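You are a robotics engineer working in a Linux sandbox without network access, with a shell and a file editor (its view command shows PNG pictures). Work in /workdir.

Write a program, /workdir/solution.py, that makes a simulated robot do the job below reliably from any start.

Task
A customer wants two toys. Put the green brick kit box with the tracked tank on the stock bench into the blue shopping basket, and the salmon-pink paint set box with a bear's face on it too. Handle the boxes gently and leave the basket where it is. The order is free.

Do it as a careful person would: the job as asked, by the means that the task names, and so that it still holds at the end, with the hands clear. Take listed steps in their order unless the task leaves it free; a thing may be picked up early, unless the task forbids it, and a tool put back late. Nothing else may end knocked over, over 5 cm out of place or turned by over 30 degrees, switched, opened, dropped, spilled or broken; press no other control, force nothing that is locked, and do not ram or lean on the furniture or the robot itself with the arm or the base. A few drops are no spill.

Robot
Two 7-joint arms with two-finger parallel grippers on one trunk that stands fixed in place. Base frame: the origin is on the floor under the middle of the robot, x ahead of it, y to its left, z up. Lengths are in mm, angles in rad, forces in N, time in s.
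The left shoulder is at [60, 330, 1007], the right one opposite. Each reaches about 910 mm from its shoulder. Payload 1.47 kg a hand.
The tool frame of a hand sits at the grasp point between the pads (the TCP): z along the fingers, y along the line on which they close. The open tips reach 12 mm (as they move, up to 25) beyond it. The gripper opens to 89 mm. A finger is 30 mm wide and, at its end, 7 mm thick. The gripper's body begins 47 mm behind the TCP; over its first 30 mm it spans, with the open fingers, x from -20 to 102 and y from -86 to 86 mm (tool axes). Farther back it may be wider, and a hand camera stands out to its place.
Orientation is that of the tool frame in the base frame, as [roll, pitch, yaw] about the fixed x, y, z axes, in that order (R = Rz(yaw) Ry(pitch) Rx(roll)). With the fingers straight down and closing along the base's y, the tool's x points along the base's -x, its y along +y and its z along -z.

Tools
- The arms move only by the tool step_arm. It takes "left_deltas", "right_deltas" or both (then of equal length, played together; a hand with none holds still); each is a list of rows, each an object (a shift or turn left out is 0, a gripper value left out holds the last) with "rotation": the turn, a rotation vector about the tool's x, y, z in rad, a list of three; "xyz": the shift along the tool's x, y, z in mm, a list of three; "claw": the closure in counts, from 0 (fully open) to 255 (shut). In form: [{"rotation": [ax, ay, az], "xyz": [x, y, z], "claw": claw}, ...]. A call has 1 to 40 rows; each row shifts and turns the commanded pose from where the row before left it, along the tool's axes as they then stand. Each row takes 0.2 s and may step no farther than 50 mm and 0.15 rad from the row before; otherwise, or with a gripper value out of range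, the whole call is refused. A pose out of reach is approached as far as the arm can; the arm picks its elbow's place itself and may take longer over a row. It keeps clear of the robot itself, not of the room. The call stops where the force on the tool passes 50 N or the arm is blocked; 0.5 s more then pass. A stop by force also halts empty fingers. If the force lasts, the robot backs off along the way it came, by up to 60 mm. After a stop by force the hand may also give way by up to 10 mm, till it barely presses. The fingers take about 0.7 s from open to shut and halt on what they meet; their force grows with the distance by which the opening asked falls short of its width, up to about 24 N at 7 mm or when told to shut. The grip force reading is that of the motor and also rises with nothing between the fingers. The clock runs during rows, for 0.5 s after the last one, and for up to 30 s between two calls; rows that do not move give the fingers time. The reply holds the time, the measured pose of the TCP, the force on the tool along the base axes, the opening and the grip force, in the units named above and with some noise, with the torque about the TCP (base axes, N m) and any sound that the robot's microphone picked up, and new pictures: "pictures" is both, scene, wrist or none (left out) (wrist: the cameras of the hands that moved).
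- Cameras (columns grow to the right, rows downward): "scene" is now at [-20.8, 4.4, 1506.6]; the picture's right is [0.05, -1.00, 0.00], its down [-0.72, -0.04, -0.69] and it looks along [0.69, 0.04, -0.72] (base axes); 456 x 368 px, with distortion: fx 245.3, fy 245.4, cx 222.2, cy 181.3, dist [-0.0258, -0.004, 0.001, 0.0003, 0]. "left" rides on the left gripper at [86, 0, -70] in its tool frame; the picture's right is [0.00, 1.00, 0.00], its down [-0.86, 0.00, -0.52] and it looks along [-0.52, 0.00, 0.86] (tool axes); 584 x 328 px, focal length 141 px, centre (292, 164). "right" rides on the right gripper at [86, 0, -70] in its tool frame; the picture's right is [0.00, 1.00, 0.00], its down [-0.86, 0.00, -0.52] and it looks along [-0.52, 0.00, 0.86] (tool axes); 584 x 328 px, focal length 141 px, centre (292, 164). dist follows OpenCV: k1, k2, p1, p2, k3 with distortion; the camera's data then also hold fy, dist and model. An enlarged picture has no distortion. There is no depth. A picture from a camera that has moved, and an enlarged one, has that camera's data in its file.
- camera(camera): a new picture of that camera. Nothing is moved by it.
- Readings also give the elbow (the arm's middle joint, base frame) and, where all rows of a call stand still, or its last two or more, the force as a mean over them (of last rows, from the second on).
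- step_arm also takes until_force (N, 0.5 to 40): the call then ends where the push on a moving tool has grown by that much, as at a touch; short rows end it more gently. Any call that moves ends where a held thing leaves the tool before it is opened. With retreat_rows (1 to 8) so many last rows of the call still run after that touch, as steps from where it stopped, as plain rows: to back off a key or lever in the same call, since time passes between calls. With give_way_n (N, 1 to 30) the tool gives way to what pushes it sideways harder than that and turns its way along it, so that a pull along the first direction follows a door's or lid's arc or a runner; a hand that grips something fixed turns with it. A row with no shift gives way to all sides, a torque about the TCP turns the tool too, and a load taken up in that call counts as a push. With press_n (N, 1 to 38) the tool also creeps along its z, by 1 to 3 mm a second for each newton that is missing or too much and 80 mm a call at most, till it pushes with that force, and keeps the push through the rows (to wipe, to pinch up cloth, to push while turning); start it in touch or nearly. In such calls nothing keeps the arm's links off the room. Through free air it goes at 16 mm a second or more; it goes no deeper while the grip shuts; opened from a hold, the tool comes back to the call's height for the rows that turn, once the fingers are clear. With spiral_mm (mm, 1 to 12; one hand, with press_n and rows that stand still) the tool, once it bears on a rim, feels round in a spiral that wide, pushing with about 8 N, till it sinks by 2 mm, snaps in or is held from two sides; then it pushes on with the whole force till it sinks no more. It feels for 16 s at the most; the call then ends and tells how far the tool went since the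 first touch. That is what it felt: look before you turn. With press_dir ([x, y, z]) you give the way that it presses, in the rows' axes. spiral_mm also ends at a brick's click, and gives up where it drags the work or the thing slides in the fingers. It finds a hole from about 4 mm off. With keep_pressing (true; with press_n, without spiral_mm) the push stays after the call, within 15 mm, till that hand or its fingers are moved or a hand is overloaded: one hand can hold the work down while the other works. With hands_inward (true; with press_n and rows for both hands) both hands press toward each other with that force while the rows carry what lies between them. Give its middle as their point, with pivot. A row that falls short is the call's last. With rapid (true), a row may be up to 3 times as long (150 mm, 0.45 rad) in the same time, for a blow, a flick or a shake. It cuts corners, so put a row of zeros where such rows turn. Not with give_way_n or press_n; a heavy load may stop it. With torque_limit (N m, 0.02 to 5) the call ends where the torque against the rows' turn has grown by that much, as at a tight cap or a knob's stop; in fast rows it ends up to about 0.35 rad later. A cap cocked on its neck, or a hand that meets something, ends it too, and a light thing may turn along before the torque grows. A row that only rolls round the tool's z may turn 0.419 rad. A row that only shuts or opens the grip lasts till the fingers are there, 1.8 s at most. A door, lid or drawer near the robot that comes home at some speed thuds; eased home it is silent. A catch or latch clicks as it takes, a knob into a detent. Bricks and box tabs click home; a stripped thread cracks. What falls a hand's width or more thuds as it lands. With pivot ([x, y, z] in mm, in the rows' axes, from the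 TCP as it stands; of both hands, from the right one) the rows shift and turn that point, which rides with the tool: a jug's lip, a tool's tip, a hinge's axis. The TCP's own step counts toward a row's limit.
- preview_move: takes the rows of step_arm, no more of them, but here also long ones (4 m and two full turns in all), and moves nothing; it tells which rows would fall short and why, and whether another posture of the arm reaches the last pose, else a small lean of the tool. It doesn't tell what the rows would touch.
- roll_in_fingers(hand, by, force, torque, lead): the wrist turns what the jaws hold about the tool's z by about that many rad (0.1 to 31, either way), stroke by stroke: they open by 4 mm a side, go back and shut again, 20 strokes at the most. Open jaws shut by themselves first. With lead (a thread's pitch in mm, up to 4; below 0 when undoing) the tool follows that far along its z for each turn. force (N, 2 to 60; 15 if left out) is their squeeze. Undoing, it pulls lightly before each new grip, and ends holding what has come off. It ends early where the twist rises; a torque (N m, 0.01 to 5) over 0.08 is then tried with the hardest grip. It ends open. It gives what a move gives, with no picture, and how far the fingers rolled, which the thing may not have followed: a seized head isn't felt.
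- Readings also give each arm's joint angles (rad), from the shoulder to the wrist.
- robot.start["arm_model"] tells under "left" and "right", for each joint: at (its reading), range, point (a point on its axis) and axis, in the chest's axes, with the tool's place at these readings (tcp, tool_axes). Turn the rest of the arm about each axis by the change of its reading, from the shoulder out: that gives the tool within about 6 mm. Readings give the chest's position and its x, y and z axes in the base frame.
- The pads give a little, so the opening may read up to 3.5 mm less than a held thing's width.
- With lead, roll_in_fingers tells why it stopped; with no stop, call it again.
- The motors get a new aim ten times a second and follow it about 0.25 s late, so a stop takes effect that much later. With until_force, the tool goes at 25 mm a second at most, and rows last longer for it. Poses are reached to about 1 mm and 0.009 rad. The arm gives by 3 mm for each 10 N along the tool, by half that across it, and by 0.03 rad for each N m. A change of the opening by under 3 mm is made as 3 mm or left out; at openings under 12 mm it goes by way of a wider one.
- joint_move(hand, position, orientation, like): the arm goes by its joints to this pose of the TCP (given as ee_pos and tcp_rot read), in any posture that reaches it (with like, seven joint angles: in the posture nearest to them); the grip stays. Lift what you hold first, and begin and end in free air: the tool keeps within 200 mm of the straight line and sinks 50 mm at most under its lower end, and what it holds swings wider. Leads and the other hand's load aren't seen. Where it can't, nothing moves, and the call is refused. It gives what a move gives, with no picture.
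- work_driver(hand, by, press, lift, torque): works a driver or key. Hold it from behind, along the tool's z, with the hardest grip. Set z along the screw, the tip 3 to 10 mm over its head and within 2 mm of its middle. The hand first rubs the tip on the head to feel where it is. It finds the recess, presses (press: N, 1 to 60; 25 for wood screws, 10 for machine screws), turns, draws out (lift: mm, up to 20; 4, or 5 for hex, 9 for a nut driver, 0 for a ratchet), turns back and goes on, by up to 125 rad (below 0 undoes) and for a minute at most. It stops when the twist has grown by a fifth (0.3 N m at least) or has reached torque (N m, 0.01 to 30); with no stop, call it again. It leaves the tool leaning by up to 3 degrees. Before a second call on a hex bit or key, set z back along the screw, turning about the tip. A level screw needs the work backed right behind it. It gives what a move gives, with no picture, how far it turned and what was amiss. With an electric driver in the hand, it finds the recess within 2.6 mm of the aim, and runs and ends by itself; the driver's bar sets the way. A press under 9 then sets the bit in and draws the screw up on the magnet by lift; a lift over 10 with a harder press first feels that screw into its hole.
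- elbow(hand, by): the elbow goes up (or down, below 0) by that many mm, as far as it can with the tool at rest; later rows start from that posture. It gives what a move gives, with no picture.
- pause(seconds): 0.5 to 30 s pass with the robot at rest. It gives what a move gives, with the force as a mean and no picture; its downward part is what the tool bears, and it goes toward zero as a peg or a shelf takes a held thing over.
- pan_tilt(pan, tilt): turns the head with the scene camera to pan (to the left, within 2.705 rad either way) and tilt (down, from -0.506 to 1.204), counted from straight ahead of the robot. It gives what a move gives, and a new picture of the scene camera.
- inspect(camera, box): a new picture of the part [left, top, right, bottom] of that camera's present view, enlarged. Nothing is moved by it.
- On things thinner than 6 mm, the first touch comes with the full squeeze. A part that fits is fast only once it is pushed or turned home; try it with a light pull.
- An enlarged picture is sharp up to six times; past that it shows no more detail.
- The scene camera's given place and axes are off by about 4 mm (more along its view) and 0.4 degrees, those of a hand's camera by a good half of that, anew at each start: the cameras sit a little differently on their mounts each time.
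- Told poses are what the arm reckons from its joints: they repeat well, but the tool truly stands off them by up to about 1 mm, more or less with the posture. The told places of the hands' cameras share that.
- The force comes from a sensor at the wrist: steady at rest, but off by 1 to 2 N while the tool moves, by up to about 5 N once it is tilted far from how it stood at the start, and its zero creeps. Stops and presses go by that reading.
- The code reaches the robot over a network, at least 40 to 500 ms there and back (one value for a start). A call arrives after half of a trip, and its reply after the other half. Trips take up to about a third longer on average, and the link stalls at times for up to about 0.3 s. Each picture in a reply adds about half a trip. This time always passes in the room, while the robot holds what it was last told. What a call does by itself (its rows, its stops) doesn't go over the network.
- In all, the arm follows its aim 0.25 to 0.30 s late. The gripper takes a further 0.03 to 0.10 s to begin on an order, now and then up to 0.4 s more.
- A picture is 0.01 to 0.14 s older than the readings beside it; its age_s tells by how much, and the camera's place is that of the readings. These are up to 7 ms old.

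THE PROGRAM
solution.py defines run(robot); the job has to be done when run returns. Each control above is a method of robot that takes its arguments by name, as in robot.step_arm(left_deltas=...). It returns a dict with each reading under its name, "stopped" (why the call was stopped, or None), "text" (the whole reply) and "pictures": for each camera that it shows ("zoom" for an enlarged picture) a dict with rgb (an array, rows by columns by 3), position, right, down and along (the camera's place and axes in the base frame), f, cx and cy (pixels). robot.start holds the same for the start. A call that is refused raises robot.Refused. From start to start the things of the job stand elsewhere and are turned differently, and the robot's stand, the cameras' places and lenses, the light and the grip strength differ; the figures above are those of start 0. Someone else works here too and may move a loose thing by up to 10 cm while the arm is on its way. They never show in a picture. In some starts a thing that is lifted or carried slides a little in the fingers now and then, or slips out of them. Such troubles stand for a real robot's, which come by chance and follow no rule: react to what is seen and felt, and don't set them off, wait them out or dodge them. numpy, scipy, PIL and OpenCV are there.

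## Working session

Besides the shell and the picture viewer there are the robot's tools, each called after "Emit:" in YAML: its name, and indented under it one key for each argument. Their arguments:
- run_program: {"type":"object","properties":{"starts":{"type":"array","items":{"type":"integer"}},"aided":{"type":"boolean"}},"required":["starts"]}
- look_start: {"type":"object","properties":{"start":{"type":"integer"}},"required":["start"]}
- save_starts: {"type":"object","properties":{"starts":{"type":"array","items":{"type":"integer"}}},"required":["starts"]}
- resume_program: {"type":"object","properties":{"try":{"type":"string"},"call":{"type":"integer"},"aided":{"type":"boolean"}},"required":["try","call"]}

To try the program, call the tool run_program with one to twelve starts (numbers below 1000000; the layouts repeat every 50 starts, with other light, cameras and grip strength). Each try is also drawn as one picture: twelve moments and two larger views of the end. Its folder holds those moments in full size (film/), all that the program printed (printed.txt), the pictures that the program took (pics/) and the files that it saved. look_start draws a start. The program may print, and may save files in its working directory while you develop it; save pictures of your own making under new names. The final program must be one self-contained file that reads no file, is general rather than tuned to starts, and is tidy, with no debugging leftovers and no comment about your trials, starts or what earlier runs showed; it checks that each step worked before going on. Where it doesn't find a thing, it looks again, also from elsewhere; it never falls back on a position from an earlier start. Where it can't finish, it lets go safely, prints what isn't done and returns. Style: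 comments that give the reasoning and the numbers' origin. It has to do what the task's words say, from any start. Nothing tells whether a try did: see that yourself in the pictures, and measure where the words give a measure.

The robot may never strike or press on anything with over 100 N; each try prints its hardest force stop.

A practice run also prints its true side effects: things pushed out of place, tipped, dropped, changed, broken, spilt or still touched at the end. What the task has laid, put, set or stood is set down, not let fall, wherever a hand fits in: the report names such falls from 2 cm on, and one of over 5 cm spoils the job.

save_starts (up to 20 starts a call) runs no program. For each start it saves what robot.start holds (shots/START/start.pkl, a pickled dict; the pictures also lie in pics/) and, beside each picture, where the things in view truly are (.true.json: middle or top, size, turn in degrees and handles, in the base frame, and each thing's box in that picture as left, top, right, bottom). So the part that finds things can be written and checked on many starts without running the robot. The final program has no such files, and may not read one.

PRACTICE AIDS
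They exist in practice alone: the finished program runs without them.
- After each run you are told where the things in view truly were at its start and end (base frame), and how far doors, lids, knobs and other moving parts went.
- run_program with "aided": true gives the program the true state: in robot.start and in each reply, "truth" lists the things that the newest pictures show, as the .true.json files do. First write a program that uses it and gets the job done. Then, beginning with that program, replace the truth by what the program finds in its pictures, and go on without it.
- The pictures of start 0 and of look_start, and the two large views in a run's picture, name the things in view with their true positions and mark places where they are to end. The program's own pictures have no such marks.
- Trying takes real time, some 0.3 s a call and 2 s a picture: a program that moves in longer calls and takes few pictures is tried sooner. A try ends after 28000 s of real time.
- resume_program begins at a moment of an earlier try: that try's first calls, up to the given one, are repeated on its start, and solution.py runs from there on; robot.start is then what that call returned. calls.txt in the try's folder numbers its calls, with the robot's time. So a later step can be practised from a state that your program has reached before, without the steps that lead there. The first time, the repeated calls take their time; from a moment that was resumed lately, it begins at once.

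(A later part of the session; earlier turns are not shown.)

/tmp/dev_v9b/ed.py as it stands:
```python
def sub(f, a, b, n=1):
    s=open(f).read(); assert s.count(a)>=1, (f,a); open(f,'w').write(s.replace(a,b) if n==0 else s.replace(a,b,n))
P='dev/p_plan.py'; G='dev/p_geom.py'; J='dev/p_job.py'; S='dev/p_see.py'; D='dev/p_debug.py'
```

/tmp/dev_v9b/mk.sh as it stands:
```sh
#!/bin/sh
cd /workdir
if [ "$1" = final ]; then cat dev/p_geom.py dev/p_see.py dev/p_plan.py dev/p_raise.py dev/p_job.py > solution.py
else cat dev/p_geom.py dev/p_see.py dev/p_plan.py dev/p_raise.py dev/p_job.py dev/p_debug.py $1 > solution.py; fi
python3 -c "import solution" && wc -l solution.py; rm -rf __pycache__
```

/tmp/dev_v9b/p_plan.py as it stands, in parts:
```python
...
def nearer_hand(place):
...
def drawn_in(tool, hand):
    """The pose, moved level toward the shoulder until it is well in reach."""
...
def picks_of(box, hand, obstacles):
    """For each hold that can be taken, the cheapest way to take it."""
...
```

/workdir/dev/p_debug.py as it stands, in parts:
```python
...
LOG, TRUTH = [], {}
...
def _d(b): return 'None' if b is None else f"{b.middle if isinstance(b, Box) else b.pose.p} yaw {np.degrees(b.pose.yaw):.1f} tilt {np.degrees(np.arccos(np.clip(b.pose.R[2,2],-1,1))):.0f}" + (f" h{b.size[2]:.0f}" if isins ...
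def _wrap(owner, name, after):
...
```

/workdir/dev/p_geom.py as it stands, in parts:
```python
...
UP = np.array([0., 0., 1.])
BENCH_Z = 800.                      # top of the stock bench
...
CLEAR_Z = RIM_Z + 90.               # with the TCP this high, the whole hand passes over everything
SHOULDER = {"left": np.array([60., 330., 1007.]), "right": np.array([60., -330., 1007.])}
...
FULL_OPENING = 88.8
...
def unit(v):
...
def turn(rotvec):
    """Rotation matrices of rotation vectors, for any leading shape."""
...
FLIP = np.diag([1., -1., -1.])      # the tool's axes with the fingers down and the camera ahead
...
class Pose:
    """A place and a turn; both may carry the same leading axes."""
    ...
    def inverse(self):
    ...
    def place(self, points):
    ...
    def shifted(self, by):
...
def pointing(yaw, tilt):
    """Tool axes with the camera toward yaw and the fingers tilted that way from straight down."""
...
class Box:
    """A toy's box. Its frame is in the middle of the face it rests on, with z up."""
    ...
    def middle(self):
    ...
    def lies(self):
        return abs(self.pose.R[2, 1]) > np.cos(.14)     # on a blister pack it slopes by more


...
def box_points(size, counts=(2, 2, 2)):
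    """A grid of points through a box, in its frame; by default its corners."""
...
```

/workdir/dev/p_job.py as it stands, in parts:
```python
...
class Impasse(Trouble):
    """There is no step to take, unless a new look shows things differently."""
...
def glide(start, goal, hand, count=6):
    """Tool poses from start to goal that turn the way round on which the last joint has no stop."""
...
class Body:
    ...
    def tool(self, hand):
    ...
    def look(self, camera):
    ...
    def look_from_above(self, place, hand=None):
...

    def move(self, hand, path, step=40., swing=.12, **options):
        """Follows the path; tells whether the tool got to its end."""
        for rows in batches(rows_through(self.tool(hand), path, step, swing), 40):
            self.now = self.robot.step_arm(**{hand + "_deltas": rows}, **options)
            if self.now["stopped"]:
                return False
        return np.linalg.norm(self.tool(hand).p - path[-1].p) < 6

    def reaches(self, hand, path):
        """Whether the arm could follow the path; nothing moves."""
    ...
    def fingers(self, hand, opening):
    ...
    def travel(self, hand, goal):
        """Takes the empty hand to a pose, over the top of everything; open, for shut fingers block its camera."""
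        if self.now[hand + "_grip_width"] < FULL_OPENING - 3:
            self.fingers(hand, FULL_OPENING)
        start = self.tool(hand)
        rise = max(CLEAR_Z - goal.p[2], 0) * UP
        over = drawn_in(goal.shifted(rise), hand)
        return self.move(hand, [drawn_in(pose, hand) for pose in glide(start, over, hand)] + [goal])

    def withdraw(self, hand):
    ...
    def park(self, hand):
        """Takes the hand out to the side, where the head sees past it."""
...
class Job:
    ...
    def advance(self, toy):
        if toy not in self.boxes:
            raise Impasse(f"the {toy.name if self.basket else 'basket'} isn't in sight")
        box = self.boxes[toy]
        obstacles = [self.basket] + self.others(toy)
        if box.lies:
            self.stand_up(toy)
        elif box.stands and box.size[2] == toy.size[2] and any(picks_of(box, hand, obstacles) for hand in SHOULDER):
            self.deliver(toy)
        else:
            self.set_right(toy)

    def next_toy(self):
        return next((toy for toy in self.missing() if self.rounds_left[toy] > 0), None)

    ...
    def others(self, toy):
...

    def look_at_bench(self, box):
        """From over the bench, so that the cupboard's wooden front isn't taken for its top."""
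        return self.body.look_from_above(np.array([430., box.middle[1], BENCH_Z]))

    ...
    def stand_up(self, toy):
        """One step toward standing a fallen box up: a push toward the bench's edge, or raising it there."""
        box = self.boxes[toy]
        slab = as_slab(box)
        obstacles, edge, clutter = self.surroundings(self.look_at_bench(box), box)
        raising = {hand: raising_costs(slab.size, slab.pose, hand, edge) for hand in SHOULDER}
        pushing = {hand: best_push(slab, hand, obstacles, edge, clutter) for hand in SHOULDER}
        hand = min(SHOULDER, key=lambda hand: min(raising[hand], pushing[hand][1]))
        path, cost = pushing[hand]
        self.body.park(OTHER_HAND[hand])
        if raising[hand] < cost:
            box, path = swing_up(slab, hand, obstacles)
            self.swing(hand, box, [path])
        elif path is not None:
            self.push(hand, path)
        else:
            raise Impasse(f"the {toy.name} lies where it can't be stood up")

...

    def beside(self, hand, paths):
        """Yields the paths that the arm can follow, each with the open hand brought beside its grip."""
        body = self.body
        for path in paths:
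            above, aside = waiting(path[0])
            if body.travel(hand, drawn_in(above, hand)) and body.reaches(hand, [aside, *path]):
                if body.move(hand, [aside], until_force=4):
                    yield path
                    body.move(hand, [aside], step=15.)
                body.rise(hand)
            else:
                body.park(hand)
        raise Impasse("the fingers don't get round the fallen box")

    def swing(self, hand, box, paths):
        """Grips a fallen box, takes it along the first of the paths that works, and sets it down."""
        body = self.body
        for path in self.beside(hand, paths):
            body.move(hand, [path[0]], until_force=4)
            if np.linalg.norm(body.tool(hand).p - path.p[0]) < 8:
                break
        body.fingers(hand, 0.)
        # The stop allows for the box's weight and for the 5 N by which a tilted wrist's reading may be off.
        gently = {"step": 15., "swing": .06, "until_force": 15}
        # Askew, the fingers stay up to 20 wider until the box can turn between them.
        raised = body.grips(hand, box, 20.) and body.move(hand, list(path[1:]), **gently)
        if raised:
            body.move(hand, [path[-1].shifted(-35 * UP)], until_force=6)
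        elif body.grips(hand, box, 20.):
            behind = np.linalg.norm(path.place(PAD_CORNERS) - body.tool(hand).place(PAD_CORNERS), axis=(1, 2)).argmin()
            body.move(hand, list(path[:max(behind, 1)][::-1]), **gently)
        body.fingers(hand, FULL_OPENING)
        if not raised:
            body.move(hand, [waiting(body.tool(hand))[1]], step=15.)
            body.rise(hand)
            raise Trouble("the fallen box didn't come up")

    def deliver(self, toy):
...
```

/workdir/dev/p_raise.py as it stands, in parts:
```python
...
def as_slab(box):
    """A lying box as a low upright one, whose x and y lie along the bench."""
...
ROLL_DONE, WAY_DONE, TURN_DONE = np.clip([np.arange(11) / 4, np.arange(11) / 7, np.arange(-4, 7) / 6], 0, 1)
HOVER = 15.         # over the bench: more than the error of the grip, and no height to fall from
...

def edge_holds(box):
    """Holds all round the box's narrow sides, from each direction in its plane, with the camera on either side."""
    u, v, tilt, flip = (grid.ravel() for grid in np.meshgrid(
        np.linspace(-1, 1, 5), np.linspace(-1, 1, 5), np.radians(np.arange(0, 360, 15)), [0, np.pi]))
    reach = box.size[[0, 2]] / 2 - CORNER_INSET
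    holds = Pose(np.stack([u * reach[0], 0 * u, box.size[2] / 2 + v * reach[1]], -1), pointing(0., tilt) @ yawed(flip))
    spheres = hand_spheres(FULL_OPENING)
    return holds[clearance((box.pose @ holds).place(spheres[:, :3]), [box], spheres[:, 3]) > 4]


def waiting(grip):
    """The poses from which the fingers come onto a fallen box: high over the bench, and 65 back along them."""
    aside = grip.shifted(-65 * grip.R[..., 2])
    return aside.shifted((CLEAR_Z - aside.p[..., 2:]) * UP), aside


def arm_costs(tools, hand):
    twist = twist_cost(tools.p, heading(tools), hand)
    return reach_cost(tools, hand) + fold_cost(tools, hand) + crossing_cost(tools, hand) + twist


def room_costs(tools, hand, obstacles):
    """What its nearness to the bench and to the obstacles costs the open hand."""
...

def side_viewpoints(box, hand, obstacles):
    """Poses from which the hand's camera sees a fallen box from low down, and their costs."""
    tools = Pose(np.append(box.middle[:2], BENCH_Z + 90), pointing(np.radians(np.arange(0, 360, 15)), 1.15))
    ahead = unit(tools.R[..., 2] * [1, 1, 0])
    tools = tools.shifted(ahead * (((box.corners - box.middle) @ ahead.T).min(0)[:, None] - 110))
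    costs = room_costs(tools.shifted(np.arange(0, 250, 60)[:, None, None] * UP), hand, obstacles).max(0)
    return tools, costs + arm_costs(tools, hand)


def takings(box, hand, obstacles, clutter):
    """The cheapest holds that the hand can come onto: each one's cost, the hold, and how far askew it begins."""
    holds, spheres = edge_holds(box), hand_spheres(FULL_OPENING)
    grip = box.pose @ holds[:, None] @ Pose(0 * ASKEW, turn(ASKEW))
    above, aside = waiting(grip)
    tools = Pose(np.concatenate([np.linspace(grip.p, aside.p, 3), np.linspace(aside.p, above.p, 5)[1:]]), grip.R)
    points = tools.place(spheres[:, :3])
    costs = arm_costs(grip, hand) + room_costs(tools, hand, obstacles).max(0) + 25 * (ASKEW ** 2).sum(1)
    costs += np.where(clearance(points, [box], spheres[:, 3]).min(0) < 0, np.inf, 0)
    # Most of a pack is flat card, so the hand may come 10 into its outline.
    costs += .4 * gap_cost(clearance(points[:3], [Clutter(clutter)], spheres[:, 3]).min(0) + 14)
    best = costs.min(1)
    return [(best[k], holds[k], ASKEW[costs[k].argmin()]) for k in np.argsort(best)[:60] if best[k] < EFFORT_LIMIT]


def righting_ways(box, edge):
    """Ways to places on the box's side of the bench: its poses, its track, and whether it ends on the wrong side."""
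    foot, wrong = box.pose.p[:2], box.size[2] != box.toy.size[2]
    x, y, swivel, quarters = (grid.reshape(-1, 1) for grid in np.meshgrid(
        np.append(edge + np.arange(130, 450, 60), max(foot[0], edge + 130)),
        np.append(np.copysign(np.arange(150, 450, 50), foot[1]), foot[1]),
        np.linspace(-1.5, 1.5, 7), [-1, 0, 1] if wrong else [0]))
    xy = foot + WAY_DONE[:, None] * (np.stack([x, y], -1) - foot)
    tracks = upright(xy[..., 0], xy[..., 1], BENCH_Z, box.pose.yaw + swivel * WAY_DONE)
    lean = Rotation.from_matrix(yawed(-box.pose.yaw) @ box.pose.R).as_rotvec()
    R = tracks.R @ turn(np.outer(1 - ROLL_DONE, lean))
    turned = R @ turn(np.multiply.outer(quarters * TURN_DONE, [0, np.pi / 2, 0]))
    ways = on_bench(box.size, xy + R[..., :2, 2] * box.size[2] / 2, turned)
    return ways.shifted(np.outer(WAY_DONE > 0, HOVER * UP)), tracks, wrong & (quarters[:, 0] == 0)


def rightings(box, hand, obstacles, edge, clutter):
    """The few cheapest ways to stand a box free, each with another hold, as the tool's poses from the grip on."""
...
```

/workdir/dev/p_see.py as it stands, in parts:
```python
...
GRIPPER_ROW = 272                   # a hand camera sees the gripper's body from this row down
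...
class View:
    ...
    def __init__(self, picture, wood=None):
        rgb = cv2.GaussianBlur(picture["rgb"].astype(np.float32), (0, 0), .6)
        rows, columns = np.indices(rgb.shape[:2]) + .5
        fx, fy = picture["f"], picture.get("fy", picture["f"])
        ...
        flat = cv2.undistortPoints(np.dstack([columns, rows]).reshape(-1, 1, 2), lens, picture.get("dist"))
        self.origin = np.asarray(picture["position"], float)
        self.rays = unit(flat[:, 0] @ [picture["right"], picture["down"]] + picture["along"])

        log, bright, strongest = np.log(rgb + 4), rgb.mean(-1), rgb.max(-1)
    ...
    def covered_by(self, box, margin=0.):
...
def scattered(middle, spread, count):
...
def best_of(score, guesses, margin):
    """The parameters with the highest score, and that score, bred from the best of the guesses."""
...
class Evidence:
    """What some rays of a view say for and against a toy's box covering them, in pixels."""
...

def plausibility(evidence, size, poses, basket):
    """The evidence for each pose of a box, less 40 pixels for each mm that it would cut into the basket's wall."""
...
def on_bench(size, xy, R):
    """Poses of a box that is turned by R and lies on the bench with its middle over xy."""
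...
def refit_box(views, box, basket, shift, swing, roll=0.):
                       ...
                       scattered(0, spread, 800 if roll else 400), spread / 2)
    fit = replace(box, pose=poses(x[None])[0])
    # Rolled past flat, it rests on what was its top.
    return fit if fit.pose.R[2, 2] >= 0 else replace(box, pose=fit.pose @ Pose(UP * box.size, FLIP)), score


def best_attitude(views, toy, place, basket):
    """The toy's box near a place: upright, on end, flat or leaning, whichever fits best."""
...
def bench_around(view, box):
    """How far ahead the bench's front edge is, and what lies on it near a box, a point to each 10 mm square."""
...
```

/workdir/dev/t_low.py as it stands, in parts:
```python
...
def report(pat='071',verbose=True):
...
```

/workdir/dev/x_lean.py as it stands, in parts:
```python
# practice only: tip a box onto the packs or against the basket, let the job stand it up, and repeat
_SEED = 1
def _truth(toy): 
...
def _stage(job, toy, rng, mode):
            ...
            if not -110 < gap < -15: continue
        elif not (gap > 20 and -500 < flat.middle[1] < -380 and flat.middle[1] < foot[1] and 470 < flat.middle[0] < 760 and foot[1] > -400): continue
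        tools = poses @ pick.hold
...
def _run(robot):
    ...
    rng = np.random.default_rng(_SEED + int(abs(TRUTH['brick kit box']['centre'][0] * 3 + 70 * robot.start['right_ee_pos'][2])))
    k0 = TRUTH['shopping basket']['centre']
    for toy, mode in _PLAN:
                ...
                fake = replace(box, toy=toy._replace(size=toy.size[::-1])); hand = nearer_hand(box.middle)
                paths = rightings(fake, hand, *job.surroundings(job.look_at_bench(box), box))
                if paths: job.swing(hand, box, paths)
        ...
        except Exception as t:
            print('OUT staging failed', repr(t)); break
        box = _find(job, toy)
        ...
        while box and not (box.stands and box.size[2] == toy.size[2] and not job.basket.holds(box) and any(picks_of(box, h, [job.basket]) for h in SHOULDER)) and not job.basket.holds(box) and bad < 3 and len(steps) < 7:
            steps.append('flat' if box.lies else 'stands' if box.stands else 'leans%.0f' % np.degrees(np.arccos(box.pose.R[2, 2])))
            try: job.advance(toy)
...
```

```bash
cd /workdir && python3 - <<'E'
exec(open('dev/ed.py').read())
R='dev/p_raise.py'
sub(S,'''    fit = replace(box, pose=poses(x[None])[0])
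    # Rolled past flat, it rests on what was its top.
    return fit if fit.pose.R[2, 2] >= 0 else replace(box, pose=fit.pose @ Pose(UP * box.size, FLIP)), score

''','''    return replace(box, pose=poses(x[None])[0]), score

''')
sub(S,'''        self.origin = np.asarray(picture["position"], float)
''','''        self.picture, self.origin = picture, np.asarray(picture["position"], float)
''')
sub(S,'''def plausibility(''','''class Edges:
    """What a hand camera's view says for a box's edges: a step of colour across them, and none along them."""

    ENDS = np.array([(k, k | bit) for k in range(8) for bit in (1, 2, 4) if not k & bit])     # of box_points

    def __init__(self, view):
        picture, self.origin = view.picture, view.origin
        self.axes = np.array([picture["right"], picture["down"], picture["along"]]).T
        self.focal, self.centre = picture["f"], np.array([picture["cx"], picture["cy"]])
        log = cv2.GaussianBlur(np.log(picture["rgb"][:GRIPPER_ROW] + 15.), (0, 0), 1.2)
        self.slopes = np.pad(np.stack(np.gradient(log, axis=(1, 0)), -1), [(1, 1), (1, 1), (0, 0), (0, 0)])

    def score(self, size, poses):
        """For each pose, the length in pixels over which the edges that face the camera are borne out."""
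        corners = (poses.place(box_points(size)) - self.origin) @ self.axes
        pixels = self.centre + self.focal * corners[..., :2] / np.maximum(corners[..., 2:], 1)
        first, last = pixels[:, self.ENDS[:, 0]], pixels[:, self.ENDS[:, 1]]
        columns, rows = np.moveaxis(np.linspace(first, last, 18, axis=2)[:, :, 1:-1] + 1, -1, 0).astype(int)
        slopes = self.slopes[rows.clip(0, len(self.slopes) - 1), columns.clip(0, self.slopes.shape[1] - 1)]
        way = unit(last - first + 1e-9)[:, :, None, None]
        along, across = (np.linalg.norm((slopes * axis).sum(-1), axis=-1) for axis in (way, way[..., ::-1] * [1, -1]))
        middles = box_points(size)[self.ENDS].mean(1)
        facing = ((poses.inverse().place(self.origin[None]) - middles) * (middles - UP * size / 2) > 0).any(-1)
        # A slope of 5 % a pixel is a clear edge; print and clutter slope every way.
        clear = np.tanh(np.maximum(across - 4 * along, 0) / .05).mean(-1)
        return (clear * facing * np.linalg.norm(last - first, axis=-1)).sum(1)


def plausibility(''')
sub(S,'''def best_attitude(''','''def refit_fallen(views, box, basket):
    """A fallen box at its best pose near the given one; it may slope any way, or rest wholly on other things."""
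    evidence = [Evidence(view, box.toy, basket, view.covered_by(box, 45.)) for view in views]
    edges = [Edges(view) for view in views]

    def poses(x):
        lift = np.maximum(x[:, 2:3], 0) * UP
        return on_bench(box.size, box.middle[:2] + x[:, :2], turn(x[:, 3:]) @ box.pose.R).shifted(lift)

    def score(x):
        # Colours alone are drawn up to 40 mm onto the packs beside it; so an edge counts as a band 10 pixels wide.
        tried = poses(x)
        return plausibility(evidence, box.size, tried, basket) + 10 * sum(e.score(box.size, tried) for e in edges)

    spread = np.array([20, 20, 20, .2, .2, .1])
    x, _ = best_of(score, scattered(0, spread, 1500), spread / 2)
    return replace(box, pose=poses(x[None])[0])


def best_attitude(''')
sub(G,'''        return abs(self.pose.R[2, 1]) > np.cos(.14)     # on a blister pack it slopes by more
''','''        """Whether it lies flat on the bench; its top is seen to 7 mm, and the lowest blister pack is 27 high."""
        return self.corners[:, 2].max() < BENCH_Z + self.size[1] + 15
''')
sub(R,'''def edge_holds(''','''def footings(box):
    """The same box with its frame in each narrow side that it may come to stand on: the lowest, or nearly so."""
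    axes = box.pose.R @ turn(np.outer(np.arange(4), [0, np.pi / 2, 0]))
    for k in np.argsort(-axes[:, 2, 2]):
        size = box.size[::-1] if k % 2 else box.size
        if axes[k, 2, 2] > axes[:, 2, 2].max() - .2:
            yield Box(box.toy, size, Pose(box.middle - axes[k, :, 2] * size[2] / 2, axes[k]))


def edge_holds(''')
sub(R,'''    return ways.shifted(np.outer(WAY_DONE > 0, HOVER * UP)), tracks, wrong & (quarters[:, 0] == 0)
''','''    heights = (box.corners[:, 2].min() - BENCH_Z) * (1 - WAY_DONE) + HOVER * (WAY_DONE > 0)
    return ways.shifted(np.outer(heights, UP)), tracks, wrong & (quarters[:, 0] == 0)
''')
s=open(R).read(); a=s.index('def side_viewpoints'); b=s.index('def takings')
s=s[:a]+'''def side_viewpoint(box, hand, obstacles):
    """The easiest pose from which the hand's camera sees a fallen box from low down; None if there is none."""
    R = pointing(np.radians(np.arange(0, 360, 15)), 1.15)
    ahead = unit(R[..., 2] * [1, 1, 0])
    nearest = ((box.corners - box.middle) @ ahead.T).min(0)
    tools = Pose(np.append(box.middle[:2], BENCH_Z + 90) + ahead * (nearest[:, None] - 110), R)
    descents = Pose(np.linspace(tools.p, over(tools).p, 5), R)
    costs = arm_costs(tools, hand) + room_costs(descents, hand, obstacles).max(0)
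    return tools[costs.argmin()] if costs.min() < 8 else None


'''+s[b:]
a=s.index('def waiting'); b=s.index('def arm_costs')
s=s[:a]+'''def drawn_back(grip):
    """The pose from which the fingers come onto a fallen box, along their own length."""
    return grip.shifted(-65 * grip.R[..., 2])


def over(tool):
    """The pose, raised until the hand passes over everything."""
    return tool.shifted(np.maximum(CLEAR_Z - tool.p[..., 2:], 0) * UP)


'''+s[b:]
s=s.replace('''    above, aside = waiting(grip)
    tools = Pose(np.concatenate([np.linspace(grip.p, aside.p, 3), np.linspace(aside.p, above.p, 5)[1:]]), grip.R)
''','''    aside = drawn_back(grip)
    tools = Pose(np.concatenate([np.linspace(grip.p, aside.p, 3), np.linspace(aside.p, over(aside).p, 5)[1:]]), grip.R)
''')
open(R,'w').write(s)

s=open(J).read()
a=s.index('        box = self.boxes[toy]\n        obstacles = [self.basket] + self.others(toy)'); b=s.index('    def next_toy')
s=s[:a]+'''        box, obstacles = self.boxes[toy], [self.basket] + self.others(toy)
        if box.stands and box.size[2] == toy.size[2] and any(picks_of(box, hand, obstacles) for hand in SHOULDER):
            self.deliver(toy)
        else:
            self.help_up(box)

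'''+s[b:]
a=s.index('    def look_at_bench'); b=s.index('        raising = {hand')
s=s[:a]+'''    def help_up(self, box):
        """One step toward standing a box free and on its proper side; one that can't be turned goes in as it is."""
        hand = nearer_hand(box.middle)
        obstacles = [replace(self.basket, solid=True)] + self.others(box.toy)
        # From over the bench, so that the cupboard's wooden front isn't taken for its top.
        views = [self.body.look_from_above(np.array([430., box.middle[1], BENCH_Z]))]
        if not box.stands:
            # From above, its slope may be mistaken by 10 degrees.
            views += self.body.look_from_side(hand, side_viewpoint(box, hand, obstacles))
            box = refit_fallen(views, box, self.basket)
        surroundings = obstacles, *bench_around(views[0], box)
        if box.lies:
            self.stand_up(as_slab(box), *surroundings)
        elif paths := next(filter(None, (rightings(footed, hand, *surroundings) for footed in footings(box))), None):
            self.swing(hand, box, paths)
        elif box.stands:
            self.deliver(box.toy)
        else:
            raise Impasse(f"the {box.toy.name} leans where the fingers don't get round it")

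    def stand_up(self, slab, obstacles, edge, clutter):
        """One step with a box that lies flat: a push toward the bench's edge, or raising it there."""
'''+s[b:]
s=s.replace('''            raise Impasse(f"the {toy.name} lies where''','''            raise Impasse(f"the {slab.toy.name} lies where''')
a=s.index('    def beside(self'); b=s.index('        body.fingers(hand, 0.)\n        # The stop allows')
s=s[:a]+'''    def reach_round(self, hand, paths):
        """Brings the open fingers round a fallen box; returns the first of the paths for which that works."""
        body = self.body
        for path in paths:
            aside = drawn_back(path[0])
            if not (body.travel(hand, drawn_in(over(aside), hand)) and body.reaches(hand, [aside, *path])):
                body.park(hand)
                continue
            if body.move(hand, [aside], until_force=4):
                body.move(hand, [path[0]], until_force=4)
                # A touch within 8 of the grip still leaves two thirds of the pads on the box.
                if np.linalg.norm(body.tool(hand).p - path.p[0]) < 8:
                    return path
                body.move(hand, [aside], step=15.)
            body.rise(hand)
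        raise Impasse("the fingers don't get round the fallen box")

    def swing(self, hand, box, paths):
        """Grips a fallen box, takes it along one of the paths, and sets it down."""
        body = self.body
        path = self.reach_round(hand, paths)
'''+s[b:]
s=s.replace("[waiting(body.tool(hand))[1]]","[drawn_back(body.tool(hand))]")
s=s.replace('''        start = self.tool(hand)
        self.move(hand, [drawn_in(start.shifted(max(CLEAR_Z - start.p[2], 0) * UP), hand)])
''','''        self.move(hand, [drawn_in(over(self.tool(hand)), hand)])
''')
s=s.replace('''        start = self.tool(hand)
        rise = max(CLEAR_Z - goal.p[2], 0) * UP
        over = drawn_in(goal.shifted(rise), hand)
        return self.move(hand, [drawn_in(pose, hand) for pose in glide(start, over, hand)] + [goal])
''','''        way = glide(self.tool(hand), drawn_in(over(goal), hand), hand)
        return self.move(hand, [drawn_in(pose, hand) for pose in way] + [goal])
''')
s=s.replace('''    def move(self, hand, path''','''    def look_from_side(self, hand, tool):
        """A list with the view from a low pose; empty if the hand doesn't get there."""
        if tool is None or not self.travel(hand, drawn_in(over(tool), hand)):
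            return []
        self.move(hand, [tool], until_force=4)
        view = self.look(hand)
        self.rise(hand)
        return [view]

    def move(self, hand, path''')
open(J,'w').write(s)
open(D,'a').write('''_wrap(globals(), 'refit_fallen', lambda r, v, box, k: print('PLAN refit', len(v), _d(r), 'z %.0f-%.0f' % (r.corners[:, 2].min(), r.corners[:, 2].max())))
''')
sub('dev/x_lean.py',"paths = rightings(fake, hand, *job.surroundings(job.look_at_bench(box), box))","paths = rightings(fake, hand, [replace(job.basket, solid=True)], *bench_around(body.look_from_above(np.array([430., box.middle[1], BENCH_Z])), box))")
sub('dev/x_lean.py',"and foot[1] > -400): continue","and foot[1] > _HOME[0] - 50): continue")
sub('dev/x_lean.py',"    k0 = TRUTH","    _HOME.append(min(TRUTH['brick kit box']['centre'][1], -290))\n    k0 = TRUTH")
sub('dev/x_lean.py',"_SEED = 1","_SEED = 1; _HOME = []")
sub('dev/x_lean.py',"            print('OUT staging failed', repr(t)); break","            print('OUT staging failed', repr(t)); body.fingers(hand := nearer_hand(job.boxes[toy].middle), FULL_OPENING)")
sub('dev/x_lean.py',"steps.append('flat' if box.lies else","steps.append('flat' if box.lies else")
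E
cat > /tmp/a.py <<'E'
exec(open('/workdir/dev/t_low.py').read())
fit=refit_fallen
report(verbose=False)
E
export OMP_NUM_THREADS=1; time python3 /tmp/a.py; dev/mk.sh dev/x_lean.py
```

```text
green mean [ 1.5  0.8 -0.1 -0.8] rms [3.3 2.5 1.8 4. ] max [7.7 5.1 3.1 7.3]
salmon mean [-0.7  0.2  1.3  1.7] rms [1.7 1.9 1.4 2.1] max [3.2 3.9 2.6 4.2]
1704 solution.py
real	0m27.814s
user	0m46.061s
sys	0m1.822s
```

```bash
cd /workdir; ls dev; wc -l dev/p_*.py solution.py /tmp/final_v9.py; cat dev/mk.sh; cat dev/x_lean.py
```

```text
base.py
col.py
colstat.py
ed.py
layouts.pkl
lg.sh
lg2.sh
logs.py
mk.sh
mont.py
out.sh
p_aided.py
p_debug.py
p_geom.py
p_job.py
p_plan.py
p_raise.py
p_see.py
pr.sh
rec.sh
rect.py
setdowns.py
summ.sh
t_agree.py
t_all.py
t_bask.py
t_cover.py
t_edge.py
t_end.py
t_fall.py
t_falls.py
t_falls2.py
t_hand.py
t_handle.py
t_held.py
t_hover.py
t_lean.py
t_low.py
t_pics.py
t_plan.py
t_prof.py
t_raise.py
t_see.py
t_show.py
t_srv.py
t_tilt.py
t_turn.py
x_drag.py
x_drop.py
x_few.py
x_fric.py
x_lay.py
x_lay2.py
x_lean.py
x_low.py
x_moved.py
x_off.py
x_pinch.py
x_prev.py
x_res.py
x_side.py
x_views.py
   169 dev/p_aided.py
    63 dev/p_debug.py
   192 dev/p_geom.py
   472 dev/p_job.py
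   282 dev/p_plan.py
   278 dev/p_raise.py
   344 dev/p_see.py
  1704 solution.py
  1399 /tmp/final_v9.py
  4903 total
#!/bin/sh
cd /workdir
if [ "$1" = final ]; then cat dev/p_geom.py dev/p_see.py dev/p_plan.py dev/p_raise.py dev/p_job.py > solution.py
else cat dev/p_geom.py dev/p_see.py dev/p_plan.py dev/p_raise.py dev/p_job.py dev/p_debug.py $1 > solution.py; fi
python3 -c "import solution" && wc -l solution.py; rm -rf __pycache__

# practice only: tip a box onto the packs or against the basket, let the job stand it up, and repeat
_SEED = 1; _HOME = []
def _truth(toy): 
    t = TRUTH['brick kit box' if toy is BRICK_KIT else 'craft kit box']; return t['centre'], t['yaw'], t['tilt']
def _find(job, toy):
    job.rounds_left = {t: ROUNDS * (t is toy) for t in TOYS}
    job.survey()
    return job.boxes.get(toy)
def _stage(job, toy, rng, mode):
    body, box = job.body, job.boxes[toy]; hand = nearer_hand(box.middle); side = np.sign(box.middle[1])
    solid = replace(job.basket, solid=True)
    pick = min(picks_of(box, hand, [job.basket]), key=lambda p: p.cost + 3 * abs(p.hold.R[2, 0]))
    spheres = hand_spheres(FULL_OPENING); H = box.size[2]
    for _ in range(60000):
        R = yawed(rng.uniform(-1.5, 1.5) if mode == 'wall' else rng.uniform(-.9, .9)); foot = np.array([rng.uniform(400, 850), side * rng.uniform(100, 450), BENCH_Z]); way = rng.choice([-1, 1])
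        a = rng.uniform(.36, .5); hover = rng.uniform(6, 80) if mode == 'wall' else 6
        Rs = R @ turn(np.outer(np.linspace(0, a, 4), [way, 0, 0]))
        poses = resting(box.size, foot[None], BENCH_Z + hover, Rs)
        flat = Box(toy, box.size, on_bench(box.size, foot + R @ [0, -way * (26 + H / 2), 0], R @ FLAT))
        gap = solid.beyond_wall(flat.pose.place(box_points(box.size, (7, 2, 7)))).min()
        if mode == 'wall':
            if not -110 < gap < -15: continue
        elif not (gap > 20 and -500 < flat.middle[1] < -380 and flat.middle[1] < foot[1] and 470 < flat.middle[0] < 760 and foot[1] > _HOME[0] - 50): continue
        tools = poses @ pick.hold
        if (arm_span(tools, hand).max() < 600 and arm_span(tools, hand).min() > 280 and foot[0] > 420
            and clearance(tools.place(spheres[:, :3]), [solid], spheres[:, 3]).min() > 6 and clearance(forearm_points(tools, hand), [solid], 55.).min() > 10
            and solid.distance(poses.place(box_points(box.size, (5, 2, 4)))).min() > 5 and job.basket.distance(Pose(foot, R).place(box_points(box.size, (5, 2, 4)))).min() > 10
            and poses[0].place(box_points(box.size))[:, 1].min() > -430 and poses[0].place(box_points(box.size))[:, 0].min() > 350
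            and arm_span(Pose(foot + 265 * UP, R) @ pick.hold, hand) < 615): break
    else: return False
    grip = pick.pose @ pick.hold
    body.park(OTHER_HAND[hand]); body.travel(hand, drawn_in(backed_off(grip, 110.), hand)); body.move(hand, [drawn_in(backed_off(grip, 65.), hand)]); body.move(hand, [grip], until_force=4)
    c = Carry(body, pick, replace(box, pose=pick.pose), job.basket)
    c.lift(); c.cross(Pose(foot, R), 0)
    c.follow(poses, step=25., swing=.08)
    body.fingers(hand, FULL_OPENING)
    t = body.tool(hand); up = Rs[-1][:, 2]
    body.move(hand, [t.shifted(40 * up), drawn_in(t.shifted(40 * up + 120 * UP), hand)])
    return True
def _run(robot):
    job = Job(robot); body = job.body
    job.survey()
    rng = np.random.default_rng(_SEED + int(abs(TRUTH['brick kit box']['centre'][0] * 3 + 70 * robot.start['right_ee_pos'][2])))
    _HOME.append(min(TRUTH['brick kit box']['centre'][1], -290))
    k0 = TRUTH['shopping basket']['centre']
    for toy, mode in _PLAN:
        try:
            if toy is PAINT_SET and BRICK_KIT in job.missing():
                _find(job, BRICK_KIT); job.advance(BRICK_KIT)
            box = _find(job, toy)
            if mode == 'side':
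                fake = replace(box, toy=toy._replace(size=toy.size[::-1])); hand = nearer_hand(box.middle)
                paths = rightings(fake, hand, [replace(job.basket, solid=True)], *bench_around(body.look_from_above(np.array([430., box.middle[1], BENCH_Z])), box))
                if paths: job.swing(hand, box, paths)
                _find(job, toy); mode = 'wall'
            if not _stage(job, toy, rng, mode):
                print('OUT no staging', mode); continue
        except Exception as t:
            print('OUT staging failed', repr(t)); body.fingers(hand := nearer_hand(job.boxes[toy].middle), FULL_OPENING)
        box = _find(job, toy)
        print('STAGED', mode, toy.colour, _truth(toy), 'seen', _d(box)); steps = []; bad = 0
        while box and not (box.stands and box.size[2] == toy.size[2] and not job.basket.holds(box) and any(picks_of(box, h, [job.basket]) for h in SHOULDER)) and not job.basket.holds(box) and bad < 3 and len(steps) < 7:
            steps.append('flat' if box.lies else 'stands' if box.stands else 'leans%.0f' % np.degrees(np.arccos(box.pose.R[2, 2])))
            try: job.advance(toy)
            except Trouble as t:
                print('Looking again', t); steps[-1] += ':' + str(t)[-26:]; bad += isinstance(t, Impasse)
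            box = _find(job, toy)
        ok = bool(box and box.stands and box.size[2] == toy.size[2] or box and job.basket.holds(box))
        print('OUT', 'ok ' if ok else 'BAD', mode, toy.colour, steps, _truth(toy), 'basket moved', np.round(np.subtract(TRUTH['shopping basket']['centre'], k0))[:2])
        if not ok or job.basket.holds(box): break
    body.park_both()
_PLAN = [(BRICK_KIT, 'packs'), (BRICK_KIT, 'packs'), (BRICK_KIT, 'wall'), (PAINT_SET, 'wall'), (PAINT_SET, 'side')]
```

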